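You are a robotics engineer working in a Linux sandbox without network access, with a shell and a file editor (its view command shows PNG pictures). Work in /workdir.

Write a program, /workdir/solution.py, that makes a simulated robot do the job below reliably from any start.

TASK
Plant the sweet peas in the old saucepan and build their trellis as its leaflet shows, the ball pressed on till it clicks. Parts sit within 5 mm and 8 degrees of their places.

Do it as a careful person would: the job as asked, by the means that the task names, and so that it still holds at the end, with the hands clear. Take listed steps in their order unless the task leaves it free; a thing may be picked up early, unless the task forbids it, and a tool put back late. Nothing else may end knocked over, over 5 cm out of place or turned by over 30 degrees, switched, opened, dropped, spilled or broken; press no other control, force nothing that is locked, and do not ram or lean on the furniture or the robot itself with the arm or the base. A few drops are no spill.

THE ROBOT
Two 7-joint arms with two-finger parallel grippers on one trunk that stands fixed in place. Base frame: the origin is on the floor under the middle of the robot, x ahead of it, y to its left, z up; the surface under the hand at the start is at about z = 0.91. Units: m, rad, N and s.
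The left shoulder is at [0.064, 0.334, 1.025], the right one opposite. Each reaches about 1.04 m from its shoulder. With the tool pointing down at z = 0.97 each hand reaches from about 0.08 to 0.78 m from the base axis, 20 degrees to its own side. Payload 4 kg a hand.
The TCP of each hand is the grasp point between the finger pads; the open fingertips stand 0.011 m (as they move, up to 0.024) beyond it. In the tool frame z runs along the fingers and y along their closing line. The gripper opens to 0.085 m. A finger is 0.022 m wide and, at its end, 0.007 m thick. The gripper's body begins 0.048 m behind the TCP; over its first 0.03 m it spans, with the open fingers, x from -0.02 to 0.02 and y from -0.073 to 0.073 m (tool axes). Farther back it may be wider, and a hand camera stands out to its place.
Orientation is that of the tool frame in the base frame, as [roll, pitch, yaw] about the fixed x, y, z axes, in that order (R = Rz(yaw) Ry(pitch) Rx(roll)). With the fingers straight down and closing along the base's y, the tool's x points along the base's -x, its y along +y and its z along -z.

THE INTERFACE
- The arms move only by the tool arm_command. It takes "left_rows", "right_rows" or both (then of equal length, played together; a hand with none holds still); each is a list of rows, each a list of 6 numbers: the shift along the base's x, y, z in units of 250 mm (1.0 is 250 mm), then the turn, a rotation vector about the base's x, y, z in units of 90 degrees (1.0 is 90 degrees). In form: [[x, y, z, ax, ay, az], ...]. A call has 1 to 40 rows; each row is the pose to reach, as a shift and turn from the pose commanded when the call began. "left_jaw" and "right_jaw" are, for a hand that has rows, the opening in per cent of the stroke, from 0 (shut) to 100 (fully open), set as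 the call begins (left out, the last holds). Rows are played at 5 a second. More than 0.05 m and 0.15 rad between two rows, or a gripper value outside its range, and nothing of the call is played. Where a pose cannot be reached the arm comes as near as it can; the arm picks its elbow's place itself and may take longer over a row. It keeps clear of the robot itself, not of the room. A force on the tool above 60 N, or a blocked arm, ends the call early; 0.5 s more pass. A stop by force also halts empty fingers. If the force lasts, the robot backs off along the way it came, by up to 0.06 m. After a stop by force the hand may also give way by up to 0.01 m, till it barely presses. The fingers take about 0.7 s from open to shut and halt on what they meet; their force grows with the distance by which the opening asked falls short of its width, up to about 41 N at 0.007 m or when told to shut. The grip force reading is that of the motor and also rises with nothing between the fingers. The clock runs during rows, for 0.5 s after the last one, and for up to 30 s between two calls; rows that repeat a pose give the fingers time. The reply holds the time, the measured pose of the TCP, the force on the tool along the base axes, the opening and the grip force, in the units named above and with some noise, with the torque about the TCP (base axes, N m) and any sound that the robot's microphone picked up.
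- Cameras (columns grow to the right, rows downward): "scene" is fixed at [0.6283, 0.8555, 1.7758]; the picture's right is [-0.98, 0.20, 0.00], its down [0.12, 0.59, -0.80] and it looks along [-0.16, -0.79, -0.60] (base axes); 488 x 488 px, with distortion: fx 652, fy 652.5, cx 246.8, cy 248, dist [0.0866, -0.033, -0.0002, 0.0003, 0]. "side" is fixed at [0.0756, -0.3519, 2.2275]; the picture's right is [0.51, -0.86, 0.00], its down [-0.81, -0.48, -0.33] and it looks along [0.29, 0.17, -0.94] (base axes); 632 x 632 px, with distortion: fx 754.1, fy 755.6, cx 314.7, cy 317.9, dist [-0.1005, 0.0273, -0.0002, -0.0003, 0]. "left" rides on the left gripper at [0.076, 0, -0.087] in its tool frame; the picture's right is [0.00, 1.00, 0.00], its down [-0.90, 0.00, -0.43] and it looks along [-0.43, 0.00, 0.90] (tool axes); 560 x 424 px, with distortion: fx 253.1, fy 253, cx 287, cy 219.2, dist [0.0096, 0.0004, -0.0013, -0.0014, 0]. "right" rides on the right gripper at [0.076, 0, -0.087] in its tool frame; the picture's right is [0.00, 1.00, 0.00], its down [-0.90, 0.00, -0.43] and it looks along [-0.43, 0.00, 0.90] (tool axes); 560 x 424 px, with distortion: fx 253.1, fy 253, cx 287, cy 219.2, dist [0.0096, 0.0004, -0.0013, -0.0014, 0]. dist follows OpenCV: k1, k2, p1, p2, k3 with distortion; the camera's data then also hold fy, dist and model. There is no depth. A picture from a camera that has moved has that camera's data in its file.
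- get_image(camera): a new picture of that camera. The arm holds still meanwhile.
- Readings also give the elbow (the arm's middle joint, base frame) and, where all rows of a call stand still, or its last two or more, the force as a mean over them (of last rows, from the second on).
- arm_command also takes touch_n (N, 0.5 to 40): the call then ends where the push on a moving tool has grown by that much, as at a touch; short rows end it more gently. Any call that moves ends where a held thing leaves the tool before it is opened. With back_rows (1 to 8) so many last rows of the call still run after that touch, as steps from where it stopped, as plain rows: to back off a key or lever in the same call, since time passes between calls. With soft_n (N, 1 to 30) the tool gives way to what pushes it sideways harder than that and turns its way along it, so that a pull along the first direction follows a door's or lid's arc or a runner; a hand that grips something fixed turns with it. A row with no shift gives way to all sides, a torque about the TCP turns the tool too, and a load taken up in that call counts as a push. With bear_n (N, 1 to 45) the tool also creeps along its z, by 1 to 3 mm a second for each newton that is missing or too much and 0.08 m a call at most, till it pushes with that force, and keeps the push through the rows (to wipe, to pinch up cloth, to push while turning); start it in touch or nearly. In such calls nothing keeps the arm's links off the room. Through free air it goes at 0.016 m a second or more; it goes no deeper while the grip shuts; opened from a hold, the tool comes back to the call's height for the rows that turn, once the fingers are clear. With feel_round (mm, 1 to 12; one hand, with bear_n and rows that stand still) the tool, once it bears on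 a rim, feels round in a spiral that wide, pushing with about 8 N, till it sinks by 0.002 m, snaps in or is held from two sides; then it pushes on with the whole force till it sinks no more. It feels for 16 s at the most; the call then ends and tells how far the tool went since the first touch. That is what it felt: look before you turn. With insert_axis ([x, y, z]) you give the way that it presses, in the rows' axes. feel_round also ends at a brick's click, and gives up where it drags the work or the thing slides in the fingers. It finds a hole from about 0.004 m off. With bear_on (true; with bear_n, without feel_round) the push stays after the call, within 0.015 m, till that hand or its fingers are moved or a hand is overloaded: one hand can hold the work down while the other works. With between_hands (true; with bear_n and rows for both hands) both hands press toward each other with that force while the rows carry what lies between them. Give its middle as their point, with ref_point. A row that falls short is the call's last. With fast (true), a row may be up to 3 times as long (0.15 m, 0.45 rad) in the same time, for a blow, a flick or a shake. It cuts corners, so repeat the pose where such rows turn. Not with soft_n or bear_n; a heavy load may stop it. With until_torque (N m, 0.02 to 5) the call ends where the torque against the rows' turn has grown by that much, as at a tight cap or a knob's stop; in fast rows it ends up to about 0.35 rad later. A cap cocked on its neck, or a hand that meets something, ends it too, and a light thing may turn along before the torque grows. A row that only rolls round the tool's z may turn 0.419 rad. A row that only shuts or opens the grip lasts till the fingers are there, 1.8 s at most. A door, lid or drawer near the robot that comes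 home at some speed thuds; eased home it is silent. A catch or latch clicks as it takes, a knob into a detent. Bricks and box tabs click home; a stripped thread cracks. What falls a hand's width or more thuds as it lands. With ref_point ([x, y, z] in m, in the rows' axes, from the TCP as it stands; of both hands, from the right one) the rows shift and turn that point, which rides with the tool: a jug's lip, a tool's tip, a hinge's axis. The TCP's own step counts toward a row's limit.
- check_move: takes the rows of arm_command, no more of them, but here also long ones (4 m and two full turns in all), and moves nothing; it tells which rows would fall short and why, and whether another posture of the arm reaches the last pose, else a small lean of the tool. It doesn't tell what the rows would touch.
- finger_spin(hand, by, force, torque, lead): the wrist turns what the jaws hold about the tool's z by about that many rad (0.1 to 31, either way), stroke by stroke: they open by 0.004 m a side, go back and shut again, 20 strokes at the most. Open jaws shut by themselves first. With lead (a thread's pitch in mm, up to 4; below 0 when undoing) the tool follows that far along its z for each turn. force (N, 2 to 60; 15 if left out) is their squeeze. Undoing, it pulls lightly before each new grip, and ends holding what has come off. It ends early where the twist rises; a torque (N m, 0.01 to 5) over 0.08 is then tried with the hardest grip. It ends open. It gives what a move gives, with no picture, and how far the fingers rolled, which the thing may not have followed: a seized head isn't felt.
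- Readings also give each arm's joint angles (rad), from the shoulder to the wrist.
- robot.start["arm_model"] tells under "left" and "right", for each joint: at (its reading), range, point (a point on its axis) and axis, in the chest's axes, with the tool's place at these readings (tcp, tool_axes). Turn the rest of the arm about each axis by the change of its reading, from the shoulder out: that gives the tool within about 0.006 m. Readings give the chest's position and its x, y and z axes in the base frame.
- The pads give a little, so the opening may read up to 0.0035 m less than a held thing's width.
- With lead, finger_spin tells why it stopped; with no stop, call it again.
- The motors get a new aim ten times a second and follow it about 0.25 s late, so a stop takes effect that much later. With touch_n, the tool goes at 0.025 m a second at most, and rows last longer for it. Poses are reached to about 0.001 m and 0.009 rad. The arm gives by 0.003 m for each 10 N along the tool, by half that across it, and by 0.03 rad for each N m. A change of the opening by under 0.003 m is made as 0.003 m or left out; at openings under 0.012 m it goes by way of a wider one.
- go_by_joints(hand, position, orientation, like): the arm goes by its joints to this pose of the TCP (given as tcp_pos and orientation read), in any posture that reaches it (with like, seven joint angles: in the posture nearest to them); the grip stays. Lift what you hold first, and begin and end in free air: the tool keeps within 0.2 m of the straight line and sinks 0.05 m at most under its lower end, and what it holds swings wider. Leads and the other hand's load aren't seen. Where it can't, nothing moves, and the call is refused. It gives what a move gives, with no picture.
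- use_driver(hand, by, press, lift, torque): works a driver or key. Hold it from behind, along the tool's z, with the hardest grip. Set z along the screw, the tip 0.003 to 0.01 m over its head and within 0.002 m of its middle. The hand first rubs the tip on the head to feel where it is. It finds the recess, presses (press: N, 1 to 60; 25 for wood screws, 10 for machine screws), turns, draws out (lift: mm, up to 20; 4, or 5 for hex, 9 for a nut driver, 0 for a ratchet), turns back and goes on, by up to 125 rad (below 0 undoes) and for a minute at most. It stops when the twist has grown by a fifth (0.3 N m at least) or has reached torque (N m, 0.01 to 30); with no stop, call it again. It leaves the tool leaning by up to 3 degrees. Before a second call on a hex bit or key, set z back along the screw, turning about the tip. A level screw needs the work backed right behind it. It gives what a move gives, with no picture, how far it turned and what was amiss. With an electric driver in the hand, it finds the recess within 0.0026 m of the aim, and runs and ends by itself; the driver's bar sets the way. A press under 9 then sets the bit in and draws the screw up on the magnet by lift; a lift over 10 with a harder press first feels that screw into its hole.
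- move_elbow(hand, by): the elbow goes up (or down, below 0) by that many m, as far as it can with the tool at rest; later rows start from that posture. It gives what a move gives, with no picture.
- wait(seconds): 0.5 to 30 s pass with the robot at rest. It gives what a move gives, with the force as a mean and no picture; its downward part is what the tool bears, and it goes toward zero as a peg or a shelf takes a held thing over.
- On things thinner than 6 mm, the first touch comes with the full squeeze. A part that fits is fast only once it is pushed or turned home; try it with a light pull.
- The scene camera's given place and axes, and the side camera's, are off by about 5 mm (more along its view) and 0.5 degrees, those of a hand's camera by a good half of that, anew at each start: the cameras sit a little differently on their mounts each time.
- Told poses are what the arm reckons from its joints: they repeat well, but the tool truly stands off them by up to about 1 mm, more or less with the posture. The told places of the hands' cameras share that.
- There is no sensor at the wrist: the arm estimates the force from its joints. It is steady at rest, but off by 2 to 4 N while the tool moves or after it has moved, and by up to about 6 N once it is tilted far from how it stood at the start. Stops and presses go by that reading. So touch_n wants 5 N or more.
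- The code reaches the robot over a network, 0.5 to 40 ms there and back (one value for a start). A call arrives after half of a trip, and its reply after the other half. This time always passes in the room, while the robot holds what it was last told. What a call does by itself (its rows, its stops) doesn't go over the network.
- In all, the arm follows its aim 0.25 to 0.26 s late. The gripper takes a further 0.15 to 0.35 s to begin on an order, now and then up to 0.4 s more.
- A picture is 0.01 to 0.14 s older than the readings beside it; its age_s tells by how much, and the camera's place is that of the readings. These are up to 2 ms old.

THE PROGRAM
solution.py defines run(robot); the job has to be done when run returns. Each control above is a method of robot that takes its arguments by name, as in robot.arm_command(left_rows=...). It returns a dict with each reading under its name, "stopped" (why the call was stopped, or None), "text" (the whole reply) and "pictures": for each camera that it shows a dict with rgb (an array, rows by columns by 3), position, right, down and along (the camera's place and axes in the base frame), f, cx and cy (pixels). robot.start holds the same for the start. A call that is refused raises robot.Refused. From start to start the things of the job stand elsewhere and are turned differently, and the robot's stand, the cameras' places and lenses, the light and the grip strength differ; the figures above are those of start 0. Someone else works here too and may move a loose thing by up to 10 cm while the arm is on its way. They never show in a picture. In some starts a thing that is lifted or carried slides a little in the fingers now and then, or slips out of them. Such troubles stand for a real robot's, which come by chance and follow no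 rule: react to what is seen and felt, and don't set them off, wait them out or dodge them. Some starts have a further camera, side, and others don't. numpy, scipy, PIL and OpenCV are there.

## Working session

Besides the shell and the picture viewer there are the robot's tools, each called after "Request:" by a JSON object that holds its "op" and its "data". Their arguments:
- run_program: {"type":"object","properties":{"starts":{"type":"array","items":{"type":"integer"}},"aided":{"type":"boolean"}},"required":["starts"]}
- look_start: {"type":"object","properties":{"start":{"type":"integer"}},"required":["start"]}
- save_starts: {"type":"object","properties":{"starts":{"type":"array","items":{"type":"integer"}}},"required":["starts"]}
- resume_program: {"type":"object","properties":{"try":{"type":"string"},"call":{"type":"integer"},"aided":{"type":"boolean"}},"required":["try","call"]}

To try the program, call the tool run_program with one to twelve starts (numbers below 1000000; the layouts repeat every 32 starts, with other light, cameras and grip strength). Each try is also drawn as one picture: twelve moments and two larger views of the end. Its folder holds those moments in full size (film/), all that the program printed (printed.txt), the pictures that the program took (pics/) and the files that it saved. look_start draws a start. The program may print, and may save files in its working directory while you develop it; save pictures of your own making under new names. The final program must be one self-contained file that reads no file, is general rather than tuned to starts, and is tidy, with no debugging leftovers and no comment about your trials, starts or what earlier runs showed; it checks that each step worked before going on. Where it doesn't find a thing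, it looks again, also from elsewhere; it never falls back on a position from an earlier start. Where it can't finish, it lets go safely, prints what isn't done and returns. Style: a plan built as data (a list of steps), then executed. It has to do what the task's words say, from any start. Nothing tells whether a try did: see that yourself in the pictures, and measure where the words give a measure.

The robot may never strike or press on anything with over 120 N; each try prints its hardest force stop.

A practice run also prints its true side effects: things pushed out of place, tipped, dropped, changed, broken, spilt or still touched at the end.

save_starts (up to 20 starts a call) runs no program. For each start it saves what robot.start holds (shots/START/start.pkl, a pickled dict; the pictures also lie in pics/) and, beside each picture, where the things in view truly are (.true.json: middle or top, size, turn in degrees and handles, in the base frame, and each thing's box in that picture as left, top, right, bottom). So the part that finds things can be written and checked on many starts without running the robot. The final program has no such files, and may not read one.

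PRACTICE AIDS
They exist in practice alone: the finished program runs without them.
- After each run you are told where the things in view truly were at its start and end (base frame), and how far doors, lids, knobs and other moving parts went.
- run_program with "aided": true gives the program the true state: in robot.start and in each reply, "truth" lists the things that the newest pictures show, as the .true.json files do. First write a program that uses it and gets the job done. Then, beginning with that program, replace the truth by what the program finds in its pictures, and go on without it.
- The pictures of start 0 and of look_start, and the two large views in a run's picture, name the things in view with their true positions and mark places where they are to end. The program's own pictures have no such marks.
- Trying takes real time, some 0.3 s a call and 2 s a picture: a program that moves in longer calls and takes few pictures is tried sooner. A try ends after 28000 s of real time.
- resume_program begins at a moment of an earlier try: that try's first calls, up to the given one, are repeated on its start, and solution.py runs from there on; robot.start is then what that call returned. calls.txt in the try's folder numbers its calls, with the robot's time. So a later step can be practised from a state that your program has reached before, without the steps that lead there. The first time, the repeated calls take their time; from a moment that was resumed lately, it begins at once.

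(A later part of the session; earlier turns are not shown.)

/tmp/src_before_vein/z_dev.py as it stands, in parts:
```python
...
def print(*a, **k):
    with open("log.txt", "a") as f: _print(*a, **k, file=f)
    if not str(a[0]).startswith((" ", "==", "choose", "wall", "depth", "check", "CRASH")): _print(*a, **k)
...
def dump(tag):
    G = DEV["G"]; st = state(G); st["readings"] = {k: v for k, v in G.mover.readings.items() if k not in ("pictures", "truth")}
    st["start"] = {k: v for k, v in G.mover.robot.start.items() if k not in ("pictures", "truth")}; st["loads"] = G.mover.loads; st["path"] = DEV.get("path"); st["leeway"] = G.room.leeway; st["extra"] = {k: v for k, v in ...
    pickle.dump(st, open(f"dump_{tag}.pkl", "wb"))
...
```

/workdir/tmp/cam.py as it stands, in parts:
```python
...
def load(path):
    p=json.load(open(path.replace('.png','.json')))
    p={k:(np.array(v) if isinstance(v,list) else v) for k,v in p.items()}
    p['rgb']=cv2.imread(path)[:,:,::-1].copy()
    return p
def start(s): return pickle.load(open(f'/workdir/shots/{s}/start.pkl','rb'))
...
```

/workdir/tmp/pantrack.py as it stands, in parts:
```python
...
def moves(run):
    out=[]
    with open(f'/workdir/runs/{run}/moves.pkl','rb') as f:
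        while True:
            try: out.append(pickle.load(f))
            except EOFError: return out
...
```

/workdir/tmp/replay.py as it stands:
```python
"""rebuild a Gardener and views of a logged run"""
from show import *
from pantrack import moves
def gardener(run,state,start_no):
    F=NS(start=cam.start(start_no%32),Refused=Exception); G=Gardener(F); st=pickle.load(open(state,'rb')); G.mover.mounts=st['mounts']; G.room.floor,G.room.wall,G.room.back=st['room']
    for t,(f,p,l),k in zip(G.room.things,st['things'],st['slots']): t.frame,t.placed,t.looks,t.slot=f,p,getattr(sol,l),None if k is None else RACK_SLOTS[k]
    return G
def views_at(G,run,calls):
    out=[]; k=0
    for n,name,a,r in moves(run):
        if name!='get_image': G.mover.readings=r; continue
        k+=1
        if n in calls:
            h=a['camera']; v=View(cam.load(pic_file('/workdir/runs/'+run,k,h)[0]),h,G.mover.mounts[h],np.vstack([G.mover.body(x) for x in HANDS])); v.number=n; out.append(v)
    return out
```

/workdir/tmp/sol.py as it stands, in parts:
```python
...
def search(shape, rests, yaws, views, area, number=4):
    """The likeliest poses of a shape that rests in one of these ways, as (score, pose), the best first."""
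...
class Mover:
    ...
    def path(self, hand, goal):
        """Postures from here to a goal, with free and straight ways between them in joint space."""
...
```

```bash
cd /workdir; grep -v "  fit \|  mates" runs/054_start82/log.txt | grep -B12 -A8 "upper arm" | cut -c1-260; head -1 runs/054_start82/log.txt | cut -c1-200; cat src/d_arm.py src/e_room.py
```

```text
  grip #233 moved 4.8 mytilt 1 cane 3: err[1.0 1.1 0.4] true z[1.044, 1.334] tilt 0 yaw -60.0 (mine -60.3)
  grip #236 moved 3.8 mytilt 1 cane 3: err[-0.1 -0.4 0.5] true z[0.995, 1.286] tilt 1 yaw -60.0 (mine -60.4)
  grip #239 moved 0.9 mytilt 0 cane 3: err[-1.0 -0.6 0.3] true z[0.996, 1.286] tilt 0 yaw -60.0 (mine -60.3)
  #241 t314 r arm touch=6 p[ 0.4107 -0.0443  1.168 ] F[ 3.7 -1.4  2.7] w0.0076 g25  
  #242 t317 r arm touch=6 p[ 0.411  -0.0441  1.1155] F[ 4.4 -0.3  7. ] w0.0076 g25  
  grip #244 moved 2.1 mytilt 0 cane 3: err[-0.6 -1.3 1.3] true z[0.925, 1.215] tilt 0 yaw -60.0 (mine -60.5)
  #246 t319 r arm jaw=17 p[ 0.4106 -0.0439  1.1143] F[ 4.6 -0.1  1.9] w0.0149 g0  
  #247 t322 r arm touch=8 p[ 0.3832 -0.0715  1.1371] F[ 5.2 -0.3  0.2] w0.0149 g0  
   True cane 3: err[-0.9 -1.6 1.2] true z[0.925, 1.215] tilt 0 yaw -60.0 (mine -60.1)
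== cane 3 done at call 249 t 322 cpu 56
choose cane 2 right aside False leeway 0 w 0.008 tilt 60 az 0 above 0 at [ 0.5176 -0.3589  0.9154]
  #250 t324 r arm jaw=26 p[ 0.383  -0.0716  1.1372] F[4.9 0.3 0.4] w0.0215 g0  
  #252 t329 r go_  p[ 0.3246 -0.0675  1.3802] F[ 2.4  2.8 -0.4] w0.0215 g0 stopped (right hand): the arm was blocked (upper arm on something outside) qerr 0.70 SLOW 0.9 cpu 0.0
Step 'stand cane 3 in its ferrule': the right arm was stopped (right hand): the arm was blocked (upper arm on something outside); the commanded pose is now the measured one.
choose cane 2 right aside False leeway 0 w 0.008 tilt 60 az 0 above 0 at [ 0.5176 -0.3589  0.9154]
  #253 t331 r arm jaw=26 p[ 0.3245 -0.0673  1.3799] F[ 2.7  2.7 -0.6] w0.0215 g0  
  #260 t339 r arm touch=8 p[ 0.5066 -0.356   1.1059] F[1.3 3.2 1.4] w0.0215 g0  
  #261 t340 r arm jaw=0 p[ 0.5066 -0.356   1.1059] F[0.9 3.2 1.8] w0.0076 g25  
  #266 t346 l arm jaw=100 p[0.4185 0.0949 1.0744] F[-0.9  0.6  0.3] w0.0851 g0  
  grip #269 moved 1.0 mytilt 0 cane 2: err[0.0 -0.2 0.5] true z[1.044, 1.334] tilt 0 yaw -75.0 (mine -74.9)
  grip #272 moved 0.3 mytilt 0 cane 2: err[-1.0 -0.0 0.7] true z[0.995, 1.285] tilt 0 yaw -75.0 (mine -74.7)
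  #274 t354 r arm touch=6 p[ 0.4068 -0.146   1.1695] F[4.4 2.1 2.1] w0.0076 g25  
  #14 t19 r go_  p[ 0.4048 -0.3685  1.263 ] F[0.4 1.  1.3] w0.0851 g0  qerr 0.34 SLOW 0.7 cpu 0.0


# ---------------------------------------------------------------- the robot's body

def fingertip(width):
    """How far the fingertips stand beyond the TCP at this opening."""
    return np.sqrt(0.0571 ** 2 - (width / 2 - 0.0049) ** 2) - 0.0325


def hand_spheres(width):
    """The gripper as spheres in the tool frame: x, y, z, radius, and the room that each should keep."""
    tip, half = fingertip(width), width / 2
    knuckle = (0.057 + 0.005 * min(width / 0.03, 1), -0.062 - 0.3 * width)
    bars = [((0, 0, -0.137), (0, 0, -0.26), 0.041), ((0, 0, -0.103), (0, 0, -0.117), 0.024),
            ((0, -0.024, -0.084), (0, 0.024, -0.084), 0.021), ((0, -0.008, -0.066), (0, 0.008, -0.066), 0.02),
            ((0.04, 0, -0.12), (0.081, 0, -0.099), 0.008)]
    bars += [(polar(0.026, a, -0.112), polar(0.026, a + 45, -0.112), 0.014) for a in range(0, 360, 45)]
    for side in (-1, 1):
        bars += [((x, side * (half + 0.0035), tip - 0.0035), (x, side * (half + 0.0035), tip - 0.034), 0.0036)
                 for x in (-0.0075, 0, 0.0075)]
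        for x in (-0.006, 0.006):
            elbow = (x, side * (half + 0.024), tip - 0.051)
            bars += [((x, side * (half + 0.008), tip - 0.012), (x, side * (half + 0.008), tip - 0.045), 0.0062),
                     ((x, side * (half + 0.012), tip - 0.048), elbow, 0.008),
                     (elbow, (x, side * knuckle[0], knuckle[1]), 0.0085),
                     ((2.1 * x, side * (half + 0.008), tip - 0.046), (2.1 * x, side * 0.013, -0.075), 0.007)]
        bars += [((0.081, side * 0.006, -0.099), (0.081, side * 0.006, -0.099), 0.018),
                 ((-0.045, side * 0.007, -0.094), (-0.045, side * 0.007, -0.11), 0.015),
                 ((0.064, side * 0.032, -0.154), (0.064, 0, -0.154), 0.019)]
    spheres = []
    for a, b, radius in bars:
        count = 1 + int(np.ceil(np.linalg.norm(np.subtract(a, b)) / (1.2 * radius)))
        spheres += [(*p, radius, 0.4 * radius - 0.0014 if radius < 0.015 else 0.005)
                    for p in np.linspace(a, b, count)]
    return np.array(spheres)


class Arm:
    """Kinematics of one arm, for many postures at a time."""
    # spheres between two joints: the joints, the share of the way, the radius and the room to keep
    LINKS = [(1, 3, k / 8, 0.056, 0.003 * k) for k in range(2, 8)] + [(3, 5, 0, 0.072, 0.025)] \
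        + [(3, 5, k / 7, 0.052, 0.025 - 0.0025 * k) for k in range(1, 7)] + [(3, 5, 1, 0.062, 0.007)]

    def __init__(self, start, hand):
        model = start["arm_model"][hand]
        chest = pose(start["chest position"], np.array(start["chest axes"]).T)
        self.zero = np.array(model["at"])
        self.low, self.high = np.array(model["range"]).T
        self.points = place(chest, model["point"])
        self.axes = unit(np.array(model["axis"]) @ chest[:3, :3].T)
        self.tool = chest @ pose(model["tcp"], Rotation.from_matrix(np.array(model["tool_axes"]).T).as_matrix())
        (tool,), (joints,), (axes,) = self.forward(np.zeros((1, 7)))
        self.signs = np.sign(axes.sum(1))
        self.upright = tool[:3, :3]
        self.shoulder = np.r_[joints[0, :2], joints[1, 2]]
        self.column = np.array([(*self.shoulder + z * Z, 0.06, 0.04) for z in np.arange(-0.2, 0.35, 0.1)])
        self.lengths = np.diff([joints[1, 2], joints[3, 2], joints[5, 2], tool[2, 3]])

    def forward(self, q):
        """Tool poses, joint places and joint axes."""
        frames = np.tile(np.eye(4), (len(q), 1, 1))
        joints, axes = np.empty((len(q), 7, 3)), np.empty((len(q), 7, 3))
        for i in range(7):
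            rotation = frames[:, :3, :3]
            joints[:, i] = rotation @ self.points[i] + frames[:, :3, 3]
            axes[:, i] = rotation @ self.axes[i]
            frames[:, :3, :3] = rotation @ turns(self.axes[i], q[:, i] - self.zero[i])
            frames[:, :3, 3] = joints[:, i] - frames[:, :3, :3] @ self.points[i]
        return frames @ self.tool, joints, axes

    @staticmethod
    def jacobian(tools, joints, axes):
        return np.concatenate([np.cross(axes, tools[:, None, :3, 3] - joints), axes], 2)

    def steadiness(self, q):
        """How far the postures are from singular ones, in which the arm jerks; it counts like a room to spare."""
        jacobian = self.jacobian(*self.forward(q)) / np.repeat([0.3, 1], 3)
        return (np.linalg.svd(jacobian, compute_uv=False)[:, -1] - 0.06) / 4

    def follow(self, q, goal, rounds=3):
        """The nearest postures that put the tool at a pose close by, and which of them get there."""
        for k in range(rounds + 1):
            tools, joints, axes = self.forward(q)
            d = goal[:3, :3] @ tools[:, :3, :3].transpose(0, 2, 1)
            miss = np.c_[goal[:3, 3] - tools[:, :3, 3], (d - d.transpose(0, 2, 1))[:, [2, 0, 1], [1, 2, 0]] / 2]
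            if k == rounds:
                return q, np.abs(miss).max(1) < 0.002
            jacobian = self.jacobian(tools, joints, axes)
            square = jacobian.transpose(0, 2, 1) @ jacobian + 1e-5 * np.eye(6)
            q = q + (jacobian @ np.linalg.solve(square, miss[..., None]))[..., 0]

    def postures(self, goal):
        """Postures with the elbow up that reach a pose."""
        upper, fore, hand = self.lengths
        reach = goal[:3, 3] - hand * goal[:3, 2] - self.shoulder
        distance = np.linalg.norm(reach)
        if not 0.24 < distance < upper + fore - 0.004:
            return np.zeros((0, 7))
        along = reach / distance
        up = unit(Z - along * along[2])
        part = (distance ** 2 + upper ** 2 - fore ** 2) / (2 * distance)
        swivel = turns(along, np.radians(np.arange(-72, 73, 9))) @ up
        elbow = part * along + np.sqrt(upper ** 2 - part ** 2) * swivel
        found = []
        for s2, s6 in product((1, -1), repeat=2):
            q1, q2 = np.arctan2(s2 * elbow[:, 1], s2 * elbow[:, 0]), s2 * np.arccos(elbow[:, 2] / upper)
            frames = turns(Z, q1) @ turns(Y, q2)
            forearm = np.einsum("nji,nj->ni", frames, unit(reach - elbow))
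            q3, q4 = np.arctan2(forearm[:, 1], forearm[:, 0]), np.arccos(forearm[:, 2])
            m = (frames @ turns(Z, q3) @ turns(Y, q4)).transpose(0, 2, 1) @ goal[:3, :3] @ self.upright.T
            found.append(np.c_[q1, q2, q3, q4, np.arctan2(s6 * m[:, 1, 2], s6 * m[:, 0, 2]),
                               s6 * np.arccos(np.clip(m[:, 2, 2], -1, 1)),
                               np.arctan2(s6 * m[:, 2, 1], -s6 * m[:, 2, 0])] * self.signs)
        q, reached = self.follow(np.vstack(found), goal, 4)
        return q[reached & (self.slack(q) > 0.05)]

    def slack(self, q):
        """How far (rad) the postures are from a joint's end, or from a stretched elbow."""
        return np.minimum(np.minimum(q - self.low, self.high - q).min(-1), q[..., 3] - 0.3)

    def link_spheres(self, joints):
        """Upper arm and forearm as spheres, like hand_spheres but in the base frame."""
        a, b, share, radius, room = (np.array(column) for column in zip(*self.LINKS))
        centres = joints[:, a] + share[:, None] * (joints[:, b] - joints[:, a])
        return np.dstack([centres, np.broadcast_to(np.c_[radius, room], (len(joints), len(a), 2))])

    def spheres(self, q, at_tool):
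        tools, joints, _ = self.forward(q)
        return np.concatenate([self.link_spheres(joints), carry(tools, at_tool)], 1)


def carry(tools, spheres):
    """Spheres of the tool frame at each of these tool poses."""
    result = np.tile(spheres, (len(tools), 1, 1))
    result[..., :3] = spheres[:, :3] @ tools[:, :3, :3].transpose(0, 2, 1) + tools[:, None, :3, 3]
    return result


# ---------------------------------------------------------------- the room

FAR = 0.04                 # gaps wider than this count as this
TABLE_DEPTH = 0.415        # from the table's front edge to the leaflet
LEEWAYS = (0.0, 0.002, 0.004)
MAST = [(0, 0, z, 0.05, 0.02) for z in np.arange(0.8, 1.9, 0.06)]


class Room:
    """What the arms have to keep off: the table, the wall, the leaflet's stand and the things."""

    def __init__(self):
        self.things = []
        self.floor = TABLE + CANE_LENGTH + 0.02      # cautious bounds, till the cameras have seen the table
        self.wall, self.back = -0.5, 0.62
        self.leeway = 0.0          # how much of the room to keep is given up where a part stands in a tight spot

    def measure(self, views):
        """Find where the dark table ends at the wall on the right and at the leaflet ahead."""
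        def border(points):
            bright = seen = 0
            for view in views:
                uv = view.project(points)[0]
                free = sample(view.free, uv)
                bright, seen = bright + free * sample(view.colour("white"), uv), seen + free
            profile = np.array([np.median(b[s > 0.5] / s[s > 0.5]) if s.max() > 0.5 else np.nan
                                for b, s in zip(bright, seen)])
            windows = np.lib.stride_tricks.sliding_window_view(profile, 32)
            rise = np.nan_to_num(np.median(windows[:, 16:], 1) - windows[:, :16].mean(1))
            if rise.max() < 0.3:
                raise Trouble("the table's edges are not in sight")
            first = np.argmax(rise > 0.9 * rise.max())
            window = np.nan_to_num(profile[first:first + 32], nan=np.nanmax(profile))
            steps = [window[k:k + 3].mean() - window[k - 3:k].mean() for k in range(12, 26)]
            return points[first + 11 + np.argmax(steps):, 0][:2].mean(0)

        ys, xs = np.meshgrid(np.arange(-0.35, -0.8, -0.002), np.arange(0.32, 0.6, 0.01), indexing="ij")
        self.wall = border(np.dstack([xs, ys, np.full(xs.shape, TABLE)]))[1]
        xs, ys = np.meshgrid(np.arange(0.5, 0.85, 0.002), np.arange(-0.25, 0.03, 0.01), indexing="ij")
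        self.back = border(np.dstack([xs, ys, np.full(xs.shape, TABLE)]))[0] - 0.004

    def gaps(self, spheres, ignore=()):
        """The room to spare for each sphere of each set."""
        centres, need = spheres[..., :3], spheres[..., 3] + spheres[..., 4] - self.leeway
        x, y, z = np.moveaxis(centres, -1, 0)
        leaflet = np.maximum((self.back + 0.55 * (z - TABLE) - x) * 0.87, self.wall + 0.22 - y)
        table = np.maximum(z - self.floor, 0.19 - x)
        gaps = np.minimum(np.minimum.reduce([table, leaflet, y - self.wall, self.back + 0.2 - x]) - need, FAR)
        low, high = (centres - need[..., None]).min((0, 1)), (centres + need[..., None]).max((0, 1))
        for thing in self.things:
            if thing in ignore or thing.frame is None:
                continue
            corners = place(thing.frame, block(thing.shape.low, thing.shape.high))
            first, last = corners.min(0) - FAR, corners.max(0) + FAR
            if (first < high).all() and (last > low).all():
                near = (z < last[2] + need) & (y > first[1] - need) & (y < last[1] + need) \
                    & (x > first[0] - need) & (x < last[0] + need)
                if near.any():
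                    distance = thing.shape.tree.query(place(inverse(thing.frame), centres[near]),
                                                      distance_upper_bound=FAR + need[near].max())[0]
                    gaps[near] = np.minimum(gaps[near], distance - need[near])
        return gaps

    def gap(self, spheres, ignore=()):
        return self.gaps(spheres, ignore).min(-1)

    def in_sight(self, eye, points, spheres, ignore=()):
        """Which points nothing hides from an eye: neither a thing nor these spheres."""
        length = np.linalg.norm(eye - points, axis=1)
        along = np.minimum(np.arange(0.016, 0.3, 0.005), length[:, None])
        rays = points[:, None] + along[..., None] * unit(eye - points)[:, None]
        clear = self.gap(np.dstack([rays, np.full((*along.shape, 2), (0.003, 0))]), ignore) > 0
        offsets = spheres[:, :3] - points[:, None]
        nearest = np.clip(np.einsum("nmk,nk->nm", offsets, unit(eye - points)), 0, length[:, None])
        passing = np.linalg.norm(offsets - nearest[..., None] * unit(eye - points)[:, None], axis=2)
        return clear & (passing > spheres[:, 3] + 0.002).all(1)


def apart(spheres, others):
    """The least room to spare between each set of spheres and some other spheres."""
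    others = np.asarray(others)
    distance = cdist(spheres[..., :3].reshape(-1, 3), others[:, :3]) - others[:, 3] - others[:, 4]
    return (distance.min(1).reshape(spheres.shape[:-1]) - spheres[..., 3] - spheres[..., 4]).min(-1)
```

```bash
cd /workdir; cat tmp/pantrack.py; grep -v "  fit \|  mates" runs/054_start416/log.txt | awk '/choose label/{f=1} f{print; n++} /choose cane/{exit}' | cut -c1-190 | head -90
```

```text
import pickle,sys,numpy as np
def moves(run):
    out=[]
    with open(f'/workdir/runs/{run}/moves.pkl','rb') as f:
        while True:
            try: out.append(pickle.load(f))
            except EOFError: return out
if __name__=='__main__':
    last={}
    for n,name,k,r in moves(sys.argv[1]):
        tr=r.get('truth')
        if not tr or name!='get_image': continue
        for t in (tr['things'] if isinstance(tr,dict) else tr):
            if any(w in t['name'] for w in sys.argv[2].split(',')):
                v=np.r_[t['centre'],t['yaw']/1000]; key=t['name']
                if key not in last or np.abs(v-last[key][0]).max()>0.0025: print(n,'since',last.get(key,(0,0))[1],key,t['centre'],t['yaw'],t['tilt'])
                last[key]=(v,n)
choose label right aside False leeway 0.004 w 0.016 tilt 50 az -25 above 0 at [ 0.4872 -0.4399  0.9151]
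  #163 t249 r arm jaw=35 p[ 0.461  -0.1015  1.0584] F[1.8 2.7 0.5] w0.0295 g0  
  #179 t275 r arm touch=8 p[ 0.4712 -0.4365  1.0115] F[-0.2  0.1 -0.5] w0.0295 g0  
  #180 t276 r arm jaw=17 p[ 0.4712 -0.4364  1.0115] F[-0.3  0.1 -0.4] w0.0164 g21  
  #182 t279 r arm jaw=0 p[ 0.4713 -0.4354  1.0619] F[ 1.4 -0.1 -0.9] w0.0164 g35  
  #184 t288 r go_  p[ 0.4671 -0.4352  1.2217] F[ 4.5 -0.4 -2. ] w0.0164 g35   SLOW 0.7 cpu 0.0
  #191 t299 l arm jaw=100 p[0.4618 0.0449 1.038 ] F[0.  1.  0.5] w0.0851 g0  
  grip #194 moved 3.4 mytilt 2 label: err[1.1 -0.1 -0.2] true z[1.046, 1.141] tilt 1 yaw -85.0 (mine -85.6)
  grip #197 moved 3.2 mytilt 1 label: err[-0.8 1.0 -0.2] true z[0.995, 1.09] tilt 2 yaw -85.0 (mine -85.7)
  grip #200 moved 1.4 mytilt 0 label: err[0.1 0.5 1.4] true z[0.996, 1.091] tilt 0 yaw -85.0 (mine -85.8)
  grip #203 moved 1.5 mytilt 0 label: err[-0.1 0.9 0.5] true z[0.993, 1.088] tilt 0 yaw -84.0 (mine -85.2)
  #205 t310 r arm touch=6 p[ 0.4258 -0.135   1.0752] F[ 0.  -1.2 -0.1] w0.0164 g35  
  #206 t311 r arm touch=6 p[ 0.425  -0.1353  1.0715] F[-0.1  0.5 -1.5] w0.0160 g35 stopped in row 3 (right hand): TOUCH 
  #207 t312 r arm touch=6 p[ 0.4255 -0.1358  1.0713] F[ 0.8  0.8 -0.2] w0.0160 g35 stopped in row 3 (right hand): TOUCH 
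  grip #209 moved 1.4 mytilt 1 label: err[-1.6 1.3 -0.2] true z[0.975, 1.07] tilt 1 yaw -78.0 (mine -86.2)
  #210 t314 r arm  p[ 0.4271 -0.1359  1.0829] F[  5.1   1.3 -10.6] w0.0160 g34  
  #212 t316 r arm jaw=0 p[ 0.4239 -0.1339  1.0944] F[ 2.6 -0.7 -0.6] w0.0049 g32  
Step 'stand the label in its slot': the label has turned in the fingers.
  #221 t330 l arm jaw=100 p[0.33   0.3005 1.2401] F[-0.4  2.2  0.1] w0.0851 g0  
  #223 t338 l go_  p[0.1725 0.2427 1.3165] F[-0.2  0.7  0.1] w0.0851 g0  qerr 0.55
  REFUSED 223 go_by_joints it found no way there; nothing moved {'position': [0.05, 0.196, 1.384], 'orientation': [-1.603, -0.84, -1.305], 'like': [-0.077, -1.254, -0.629, 1.562, 0.31, 1.444
  #224 t340 l go_  p[0.1192 0.2251 1.3522] F[-1.5  2.3 -0.6] w0.0851 g0  qerr 0.62
  #225 t342 l go_  p[0.0503 0.196  1.3844] F[-0.4  3.5  1.5] w0.0851 g0  qerr 0.63
  REFUSED 225 go_by_joints it found no way there; nothing moved {'position': [-0.136, 0.108, 1.392], 'orientation': [-0.622, -0.786, -2.081], 'like': [-0.071, -1.496, -1.007, 1.405, 0.671, 1
  REFUSED 225 go_by_joints it found no way there; nothing moved {'position': [-0.036, 0.156, 1.401], 'orientation': [-1.109, -0.874, -1.66], 'like': [-0.074, -1.375, -0.818, 1.483, 0.49, 1.4
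  #226 t343 l go_  p[0.0087 0.1773 1.3951] F[-1.9  3.2  1.9] w0.0851 g0  qerr 0.56
  #227 t344 l go_  p[-0.0367  0.1558  1.4013] F[-1.4  2.9  0.1] w0.0851 g0  qerr 0.49
  REFUSED 227 go_by_joints it found no way there; nothing moved {'position': [-0.136, 0.108, 1.392], 'orientation': [-0.622, -0.786, -2.081], 'like': [-0.071, -1.496, -1.007, 1.405, 0.671, 1
  #228 t345 l go_  p[-0.0853  0.1329  1.4005] F[-2.7  3.9 -0.9] w0.0851 g0  qerr 0.52
  #229 t346 l go_  p[-0.1362  0.1078  1.3917] F[-1.7  3.   1.5] w0.0851 g0  qerr 0.46
  #230 t348 l go_  p[-0.1299 -0.0521  1.3024] F[-1.7  4.5  0.5] w0.0851 g0  qerr 0.30
  grip #236 moved 11.5 mytilt 7 label: err[0.6 -0.1 1.3] true z[1.043, 1.14] tilt 8 yaw -85.0 (mine -84.1)
Step 'stand the label in its slot': the label has slid in the fingers.
  #239 t357 l arm jaw=100 p[ 0.2208 -0.1403  0.9709] F[-3.4  1.8 -0.4] w0.0851 g0  
  grip #242 moved 1.0 mytilt 1 label: err[0.4 0.1 0.6] true z[1.044, 1.139] tilt 1 yaw -84.0 (mine -83.1)
  grip #245 moved 0.8 mytilt 0 label: err[0.1 0.9 0.7] true z[0.993, 1.088] tilt 0 yaw -83.0 (mine -81.8)
  #246 t366 l go_  p[ 0.1311 -0.2024  0.9603] F[-2.9  3.2  1.3] w0.0851 g0   SLOW 0.8 cpu 3.7
  REFUSED 246 go_by_joints it found no way there; nothing moved {'position': [0.009, -0.25, 0.979], 'orientation': [2.542, -0.85, 0.28], 'like': [-0.481, -1.094, -1.875, 1.409, -0.054, 0.924
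  REFUSED 246 go_by_joints it found no way there; nothing moved {'position': [0.073, -0.229, 0.965], 'orientation': [2.558, -1.03, 0.352], 'like': [-0.525, -1.19, -1.863, 1.469, 0.034, 0.915
  REFUSED 247 go_by_joints it found no way there; nothing moved {'position': [0.009, -0.25, 0.979], 'orientation': [2.542, -0.85, 0.28], 'like': [-0.481, -1.094, -1.875, 1.409, -0.054, 0.924
  #249 t371 l go_  p[-0.1061 -0.2924  1.036 ] F[-1.   3.4  1.2] w0.0851 g0   SLOW 0.8 cpu 0.0
  #255 t380 l go_  p[-0.0751  0.259   1.9314] F[-4.6  3.9  0.5] w0.0851 g0   SLOW 0.8 cpu 0.0
  #257 t384 l go_  p[0.0947 0.1786 1.9007] F[-3.3  4.4  2.2] w0.0851 g0   SLOW 0.7 cpu 0.0
Step 'stand the label in its slot': the saucepan is not found again.
  #275 t412 l arm jaw=100 p[0.2081 0.0635 1.1401] F[-1.   1.4  1.6] w0.0851 g0  
  grip #278 moved 1.3 mytilt 0 label: err[-0.1 1.6 1.3] true z[1.042, 1.137] tilt 0 yaw -84.0 (mine -82.6)
  grip #281 moved 2.7 mytilt 0 label: err[0.6 -0.4 -0.9] true z[0.994, 1.089] tilt 0 yaw -81.0 (mine -79.7)
  grip #284 moved 0.6 mytilt 0 label: err[1.0 -0.3 -0.7] true z[0.996, 1.091] tilt 1 yaw -81.0 (mine -80.2)
  #286 t422 r arm touch=6 p[ 0.4457 -0.1356  1.0806] F[0.8 0.9 1.4] w0.0049 g33  
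  #287 t424 r arm touch=6 p[ 0.4457 -0.1353  1.052 ] F[ 0.3 -1.2  4.2] w0.0049 g32  
  grip #289 moved 0.9 mytilt 1 label: err[1.0 -0.6 -0.6] true z[0.95, 1.045] tilt 1 yaw -80.0 (mine -78.8)
  #291 t426 r arm jaw=14 p[ 0.4458 -0.135   1.052 ] F[0.6 0.9 1.8] w0.0121 g0  
  #292 t429 r arm touch=8 p[ 0.4422 -0.1048  1.0858] F[ 1.8  1.  -0.7] w0.0121 g0  
   True label: err[0.1 -0.5 -0.1] true z[0.95, 1.045] tilt 0 yaw -80.0 (mine -79.3)
== label done at call 294 t 429 cpu 75
choose cane 1 right aside False leeway 0 w 0.008 tilt 60 az 0 above 0 at [ 0.4552 -0.2932  0.9152]
```

```bash
cd /workdir/tmp; grep "^wall" ../runs/054_start82/log.txt | cut -c1-80; python - <<'E'
from pantrack import *
np.set_printoptions(precision=3,suppress=True,linewidth=170)
for n,name,k,r in moves('054_start82'):
    if 246<=n<=258 and name!='get_image':
        print(n,name,'t',round(r['t'],1),'like',np.array(k.get('like',[])),'goal',np.array(k.get('position',[])),'\n     q   ',np.array(r['right_joint angles']),'elbow',np.array(r['right_elbow']),'tcp',np.array(r['right_tcp_pos']),r['stopped'])
E
grep -l "was blocked" ../runs/0[3-5]*/log.txt; cat dur.py | head -40
```

```text
wall -0.4990000000000001 back 0.6670000000000001 mounts {'left': '[0.6 5.2 -1.7|
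246 arm_command t 319.2 like [] goal [] 
     q    [-0.562 -0.281 -0.813  2.297 -1.611  0.585 -1.412] elbow [-0.046 -0.272  1.428] tcp [ 0.411 -0.044  1.114] None
247 arm_command t 321.8 like [] goal [] 
     q    [-0.518 -0.428 -0.579  2.307 -1.421  0.791 -1.569] elbow [-0.097 -0.248  1.406] tcp [ 0.383 -0.071  1.137] None
250 arm_command t 323.6 like [] goal [] 
     q    [-0.518 -0.428 -0.578  2.307 -1.419  0.791 -1.569] elbow [-0.097 -0.248  1.406] tcp [ 0.383 -0.072  1.137] None
251 go_by_joints t 325.5 like [-0.395 -0.657 -0.48   2.253 -1.628  0.662 -1.485] goal [ 0.376 -0.059  1.268] 
     q    [-0.37  -0.651 -0.476  2.253 -1.623  0.639 -1.489] elbow [-0.182 -0.242  1.358] tcp [ 0.376 -0.059  1.268] None
252 go_by_joints t 329.4 like [-0.272 -0.886 -0.383  2.199 -1.837  0.533 -1.401] goal [ 0.305 -0.06   1.404] 
     q    [ 0.365 -0.66  -0.387  2.201 -1.182 -0.164 -1.878] elbow [-0.181 -0.428  1.356] tcp [ 0.325 -0.068  1.38 ] stopped (right hand): the arm was blocked (upper arm on something outside); the commanded pose is now the measured one
253 arm_command t 330.7 like [] goal [] 
     q    [ 0.367 -0.66  -0.387  2.201 -1.182 -0.164 -1.878] elbow [-0.18  -0.428  1.356] tcp [ 0.325 -0.067  1.38 ] None
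254 go_by_joints t 332.0 like [ 0.323 -0.623 -0.338  2.222 -1.291 -0.266 -1.849] goal [ 0.374 -0.127  1.368] 
     q    [ 0.326 -0.625 -0.33   2.224 -1.272 -0.258 -1.859] elbow [-0.173 -0.415  1.365] tcp [ 0.374 -0.127  1.368] None
255 go_by_joints t 333.1 like [ 0.279 -0.587 -0.29   2.244 -1.4   -0.368 -1.82 ] goal [ 0.412 -0.194  1.347] 
     q    [ 0.304 -0.583 -0.279  2.248 -1.389 -0.384 -1.827] elbow [-0.161 -0.405  1.375] tcp [ 0.412 -0.195  1.346] None
256 go_by_joints t 334.6 like [ 0.119 -0.436 -0.291  2.285 -1.64  -0.395 -1.703] goal [ 0.463 -0.267  1.239] 
     q    [ 0.126 -0.436 -0.29   2.286 -1.642 -0.401 -1.707] elbow [-0.117 -0.358  1.405] tcp [ 0.462 -0.267  1.238] None
257 go_by_joints t 336.1 like [-0.04  -0.285 -0.291  2.327 -1.88  -0.422 -1.587] goal [ 0.469 -0.345  1.128] 
     q    [-0.045 -0.288 -0.29   2.332 -1.868 -0.412 -1.599] elbow [-0.061 -0.33   1.428] tcp [ 0.469 -0.345  1.127] None
../runs/030_start41/log.txt
../runs/030_start64/log.txt
../runs/030_start65/log.txt
../runs/030_start69/log.txt
../runs/030_start70/log.txt
../runs/054_start82/log.txt
from replay import *
import glob,os
rows=[]
for run in sorted(glob.glob('/workdir/runs/024_*')+glob.glob('/workdir/runs/030_*')):
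    run=os.path.basename(run); no=int(run.split('start')[1])
    F=NS(start=cam.start(no%32),Refused=Exception); G=Gardener(F)
    T={int(l.split()[0]):float(l.split()[1]) for l in open(f'/workdir/runs/{run}/calls.txt') if l[0].isdigit()}
    last=None; lastname=None; lastk=None
    for n,name,k,o in moves(run):
        if name=='go_by_joints' and last is not None:
            h=k['hand']; a=np.array(last[h+'_joint angles']); b=np.array(k['like']); e=np.array(o[h+'_joint angles'])
            G.mover.readings=last; Q=np.linspace(a,b,9); tools=G.mover.arms[h].forward(Q)[0]
            d=apart(G.mover.bulk(h,Q),G.mover.bulk(other(h))[0]).min(); m=apart(G.mover.bulk(h,Q),MAST).min()
            L=np.linalg.norm(np.diff(tools[:,:3,3],axis=0),axis=1).sum(); R=sum(np.linalg.norm(difference(x,y)[3:]) for x,y in zip(tools,tools[1:]))
            rows.append((run,n,h,lastname,T[n]-T[n-1],np.abs(b-a).max(),np.abs(e-a).max(),L,R,d,m,np.abs(e-b).max(),np.abs(b-a)))
        if name!='get_image': last=o
        lastname=name
pickle.dump(rows,open('dur.pkl','wb'))
```

```bash
cd /workdir/tmp; cat replay.py | head -30; cat > qe.py <<'E'
from replay import *
import glob,os,re
rows=[]
for run in sorted(glob.glob('/workdir/runs/04[5-9]_*')+glob.glob('/workdir/runs/05*')):
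    if not os.path.exists(run+'/moves.pkl') or not os.path.exists(run+'/log.txt'): continue
    m=re.search(r'^wall (\S+)',open(run+'/log.txt').read(),re.M)
    if not m: continue
    wall=float(m[1])
    run=os.path.basename(run); no=int(run.split('start')[1])
    if no%32>15 and not os.path.exists(f'/workdir/shots/{no%32}'): no=0
    try: st=cam.start(no%32)
    except Exception: st=cam.start(0)
    last=None
    for n,name,k,o in moves(run):
        if name=='go_by_joints' and last is not None:
            h=k['hand']; a=np.array(last[h+'_joint angles']); b=np.array(k['like']); e=np.array(o[h+'_joint angles'])
            rows.append((run,n,h,a,b,e,np.array(last[h+'_elbow']),np.array(o[h+'_elbow']),np.array(last[h+'_tcp_pos']),np.array(k['position']),wall,o['stopped']))
        if name!='get_image': last=o
pickle.dump(rows,open('qe.pkl','wb')); print(len(rows))
E
python qe.py; python - <<'E'
import pickle,numpy as np
np.set_printoptions(precision=2,suppress=True,linewidth=200)
R=pickle.load(open('/workdir/tmp/qe.pkl','rb'))
err=np.array([np.abs(r[5]-r[4]).max() for r in R]); print(np.histogram(err,[0,.05,.1,.2,.3,.4,.6,1,4])[0], len(set(r[0] for r in R)))
right=[r for r in R if r[2]=='right']
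for r in sorted(right,key=lambda r:r[7][1]-r[10])[:14]: print(r[0],r[1],'elbow-wall %.3f'%(r[7][1]-r[10]),'before %.3f'%(r[6][1]-r[10]),'qerr %.2f'%np.abs(r[5]-r[4]).max())
print()
for r in sorted(right,key=lambda r:-np.abs(r[5]-r[4]).max())[:24]: print(r[0],r[1],'like',r[4],'d',r[5]-r[4],'elb',r[6],r[7],'goal',r[9])
E
```

```text
"""rebuild a Gardener and views of a logged run"""
from show import *
from pantrack import moves
def gardener(run,state,start_no):
    F=NS(start=cam.start(start_no%32),Refused=Exception); G=Gardener(F); st=pickle.load(open(state,'rb')); G.mover.mounts=st['mounts']; G.room.floor,G.room.wall,G.room.back=st['room']
    for t,(f,p,l),k in zip(G.room.things,st['things'],st['slots']): t.frame,t.placed,t.looks,t.slot=f,p,getattr(sol,l),None if k is None else RACK_SLOTS[k]
    return G
def views_at(G,run,calls):
    out=[]; k=0
    for n,name,a,r in moves(run):
        if name!='get_image': G.mover.readings=r; continue
        k+=1
        if n in calls:
            h=a['camera']; v=View(cam.load(pic_file('/workdir/runs/'+run,k,h)[0]),h,G.mover.mounts[h],np.vstack([G.mover.body(x) for x in HANDS])); v.number=n; out.append(v)
    return out
11877
[8620 2353  765   78   33   20    8    0] 76
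054_start82 252 elbow-wall 0.071 before 0.257 qerr 0.70
046_start59 6 elbow-wall 0.082 before 0.086 qerr 0.13
046_start55 6 elbow-wall 0.083 before 0.086 qerr 0.06
054_start82 254 elbow-wall 0.084 before 0.071 qerr 0.02
053_start405 389 elbow-wall 0.084 before 0.095 qerr 0.12
050_start117 4 elbow-wall 0.090 before 0.101 qerr 0.13
054_start86 4 elbow-wall 0.092 before 0.086 qerr 0.03
051_start145 7 elbow-wall 0.093 before 0.101 qerr 0.16
054_start86 5 elbow-wall 0.093 before 0.092 qerr 0.15
050_start117 390 elbow-wall 0.093 before 0.121 qerr 0.09
054_start82 255 elbow-wall 0.094 before 0.084 qerr 0.03
053_start405 384 elbow-wall 0.094 before 0.106 qerr 0.11
053_start405 385 elbow-wall 0.095 before 0.094 qerr 0.13
052_start289 163 elbow-wall 0.099 before 0.114 qerr 0.04

046_start52 366 like [-0.15 -1.6   0.53  1.96 -0.39  1.39  1.07] d [-0.53  0.63  0.74  0.01 -0.34  0.64  0.91] elb [-0.34 -0.28  1.15] [-0.21 -0.12  1.27] goal [ 0.03 -0.35  1.29]
054_start82 252 like [-0.27 -0.89 -0.38  2.2  -1.84  0.53 -1.4 ] d [ 0.64  0.23 -0.    0.    0.66 -0.7  -0.48] elb [-0.18 -0.24  1.36] [-0.18 -0.43  1.36] goal [ 0.3  -0.06  1.4 ]
050_start116 46 like [1.14 0.   0.   1.85 0.71 1.41 1.32] d [-0.66  0.03 -0.67 -0.02  0.01  0.01 -0.01] elb [ 0.07 -0.33  1.45] [ 0.07 -0.33  1.45] goal [ 0.36 -0.15  1.12]
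050_start112 47 like [1.14 0.   0.   1.85 0.71 1.41 1.32] d [-0.62  0.03 -0.63 -0.02  0.01  0.02 -0.01] elb [ 0.07 -0.33  1.45] [ 0.07 -0.33  1.45] goal [ 0.36 -0.15  1.12]
054_start84 50 like [ 1.15 -0.    0.    1.85  0.7   1.42  1.31] d [-0.62  0.02 -0.62 -0.02  0.01  0.01 -0.01] elb [ 0.07 -0.33  1.45] [ 0.07 -0.33  1.45] goal [ 0.35 -0.16  1.12]
054_start83 46 like [ 1.12 -0.    0.    1.85  0.71  1.4   1.33] d [-0.61  0.02 -0.62 -0.02  0.01  0.01 -0.01] elb [ 0.07 -0.33  1.45] [ 0.07 -0.33  1.45] goal [ 0.36 -0.16  1.12]
051_start148 44 like [ 1.14 -0.    0.    1.85  0.71  1.41  1.32] d [-0.59  0.02 -0.59 -0.02  0.01  0.01 -0.01] elb [ 0.07 -0.33  1.45] [ 0.07 -0.33  1.45] goal [ 0.36 -0.16  1.12]
050_start114 248 like [-0.21 -0.86 -0.38  2.31 -2.    0.05 -1.44] d [ 0.17  0.05 -0.01 -0.    0.56 -0.19 -0.54] elb [-0.18 -0.25  1.36] [-0.24 -0.32  1.32] goal [ 0.37 -0.21  1.35]
053_start416 172 like [-0.38 -0.7  -0.43  2.03  0.99  0.1   1.85] d [ 0.52  0.13  0.08  0.    0.56  0.44 -0.42] elb [-0.11 -0.3   1.41] [-0.17 -0.37  1.38] goal [ 0.42 -0.25  1.45]
046_start52 367 like [-0.14 -1.29  0.19  2.03 -0.44  1.21  0.96] d [-0.52  0.17  0.33  0.01 -0.33  0.4   0.56] elb [-0.21 -0.12  1.27] [-0.24 -0.1   1.21] goal [ 0.15 -0.27  1.3 ]
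050_start116 45 like [ 0.82  0.   -0.02  1.8   0.42  1.41  0.56] d [-0.5   0.01 -0.5  -0.02  0.01  0.   -0.  ] elb [ 0.06 -0.34  1.45] [ 0.07 -0.33  1.45] goal [ 0.35 -0.2   1.09]
050_start115 49 like [ 0.82  0.01 -0.01  1.79  0.42  1.4   0.57] d [-0.47  0.02 -0.48 -0.01  0.01  0.   -0.01] elb [ 0.07 -0.33  1.45] [ 0.07 -0.33  1.45] goal [ 0.35 -0.2   1.09]
050_start112 46 like [ 0.83  0.   -0.    1.8   0.42  1.41  0.56] d [-0.46  0.01 -0.47 -0.01  0.01 -0.   -0.  ] elb [ 0.07 -0.33  1.45] [ 0.07 -0.33  1.45] goal [ 0.35 -0.2   1.09]
054_start84 49 like [ 0.84 -0.   -0.    1.81  0.42  1.41  0.56] d [-0.46  0.02 -0.46 -0.02  0.    0.   -0.  ] elb [ 0.06 -0.33  1.45] [ 0.07 -0.33  1.45] goal [ 0.34 -0.2   1.09]
054_start83 45 like [ 0.82  0.   -0.    1.8   0.42  1.4   0.57] d [-0.46  0.01 -0.46 -0.01  0.01  0.   -0.  ] elb [ 0.07 -0.33  1.45] [ 0.07 -0.33  1.45] goal [ 0.35 -0.2   1.09]
051_start148 43 like [0.84 0.   0.01 1.8  0.42 1.41 0.56] d [-0.44  0.01 -0.44 -0.01  0.01  0.   -0.  ] elb [ 0.07 -0.33  1.45] [ 0.07 -0.33  1.45] goal [ 0.35 -0.2   1.09]
050_start119 43 like [ 1.11  0.01  0.    1.87  0.67  1.18 -0.24] d [-0.41  0.02 -0.42 -0.01  0.01  0.01 -0.01] elb [ 0.05 -0.34  1.44] [ 0.07 -0.33  1.44] goal [ 0.37 -0.1   1.1 ]
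051_start146 208 like [-0.24 -0.6  -0.46  2.09 -0.99 -0.08 -1.61] d [ 0.23  0.06  0.06  0.   -0.37 -0.18  0.42] elb [-0.04 -0.35  1.43] [-0.16 -0.33  1.38] goal [ 0.44 -0.19  1.4 ]
053_start407 40 like [ 1.1   0.01  0.    1.87  0.67  1.18 -0.23] d [-0.41  0.01 -0.41 -0.01  0.01  0.01 -0.01] elb [ 0.05 -0.34  1.45] [ 0.07 -0.33  1.45] goal [ 0.37 -0.1   1.1 ]
051_start121 178 like [ 1.96  0.34  1.75  1.78 -1.25 -0.36 -1.7 ] d [-0.22 -0.05  0.16  0.05  0.1   0.41  0.15] elb [ 0.06 -0.21  1.43] [ 0.05 -0.2   1.43] goal [ 0.63 -0.18  1.4 ]
046_start17 40 like [ 1.1  -0.    0.    1.88  0.67  1.18 -0.23] d [-0.39  0.01 -0.39 -0.01  0.01 -0.   -0.  ] elb [ 0.05 -0.34  1.45] [ 0.06 -0.33  1.45] goal [ 0.37 -0.11  1.1 ]
050_start113 147 like [ 1.08  0.64  1.91  1.56  1.57 -0.53  1.03] d [ 0.09 -0.25 -0.27  0.01  0.39  0.34 -0.14] elb [ 0.2  -0.14  1.37] [ 0.14 -0.18  1.41] goal [ 0.71 -0.42  1.39]
051_start149 466 like [-0.29  0.03  0.    2.21 -0.56  1.07 -1.2 ] d [ 0.38 -0.01  0.39  0.02 -0.01  0.    0.01] elb [ 0.05 -0.34  1.45] [ 0.07 -0.34  1.45] goal [ 0.33 -0.26  0.98]
051_start146 40 like [ 1.11 -0.01  0.    1.88  0.67  1.19 -0.24] d [-0.38  0.01 -0.38 -0.01  0.    0.    0.  ] elb [ 0.05 -0.34  1.45] [ 0.07 -0.33  1.45] goal [ 0.37 -0.1   1.1 ]
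```

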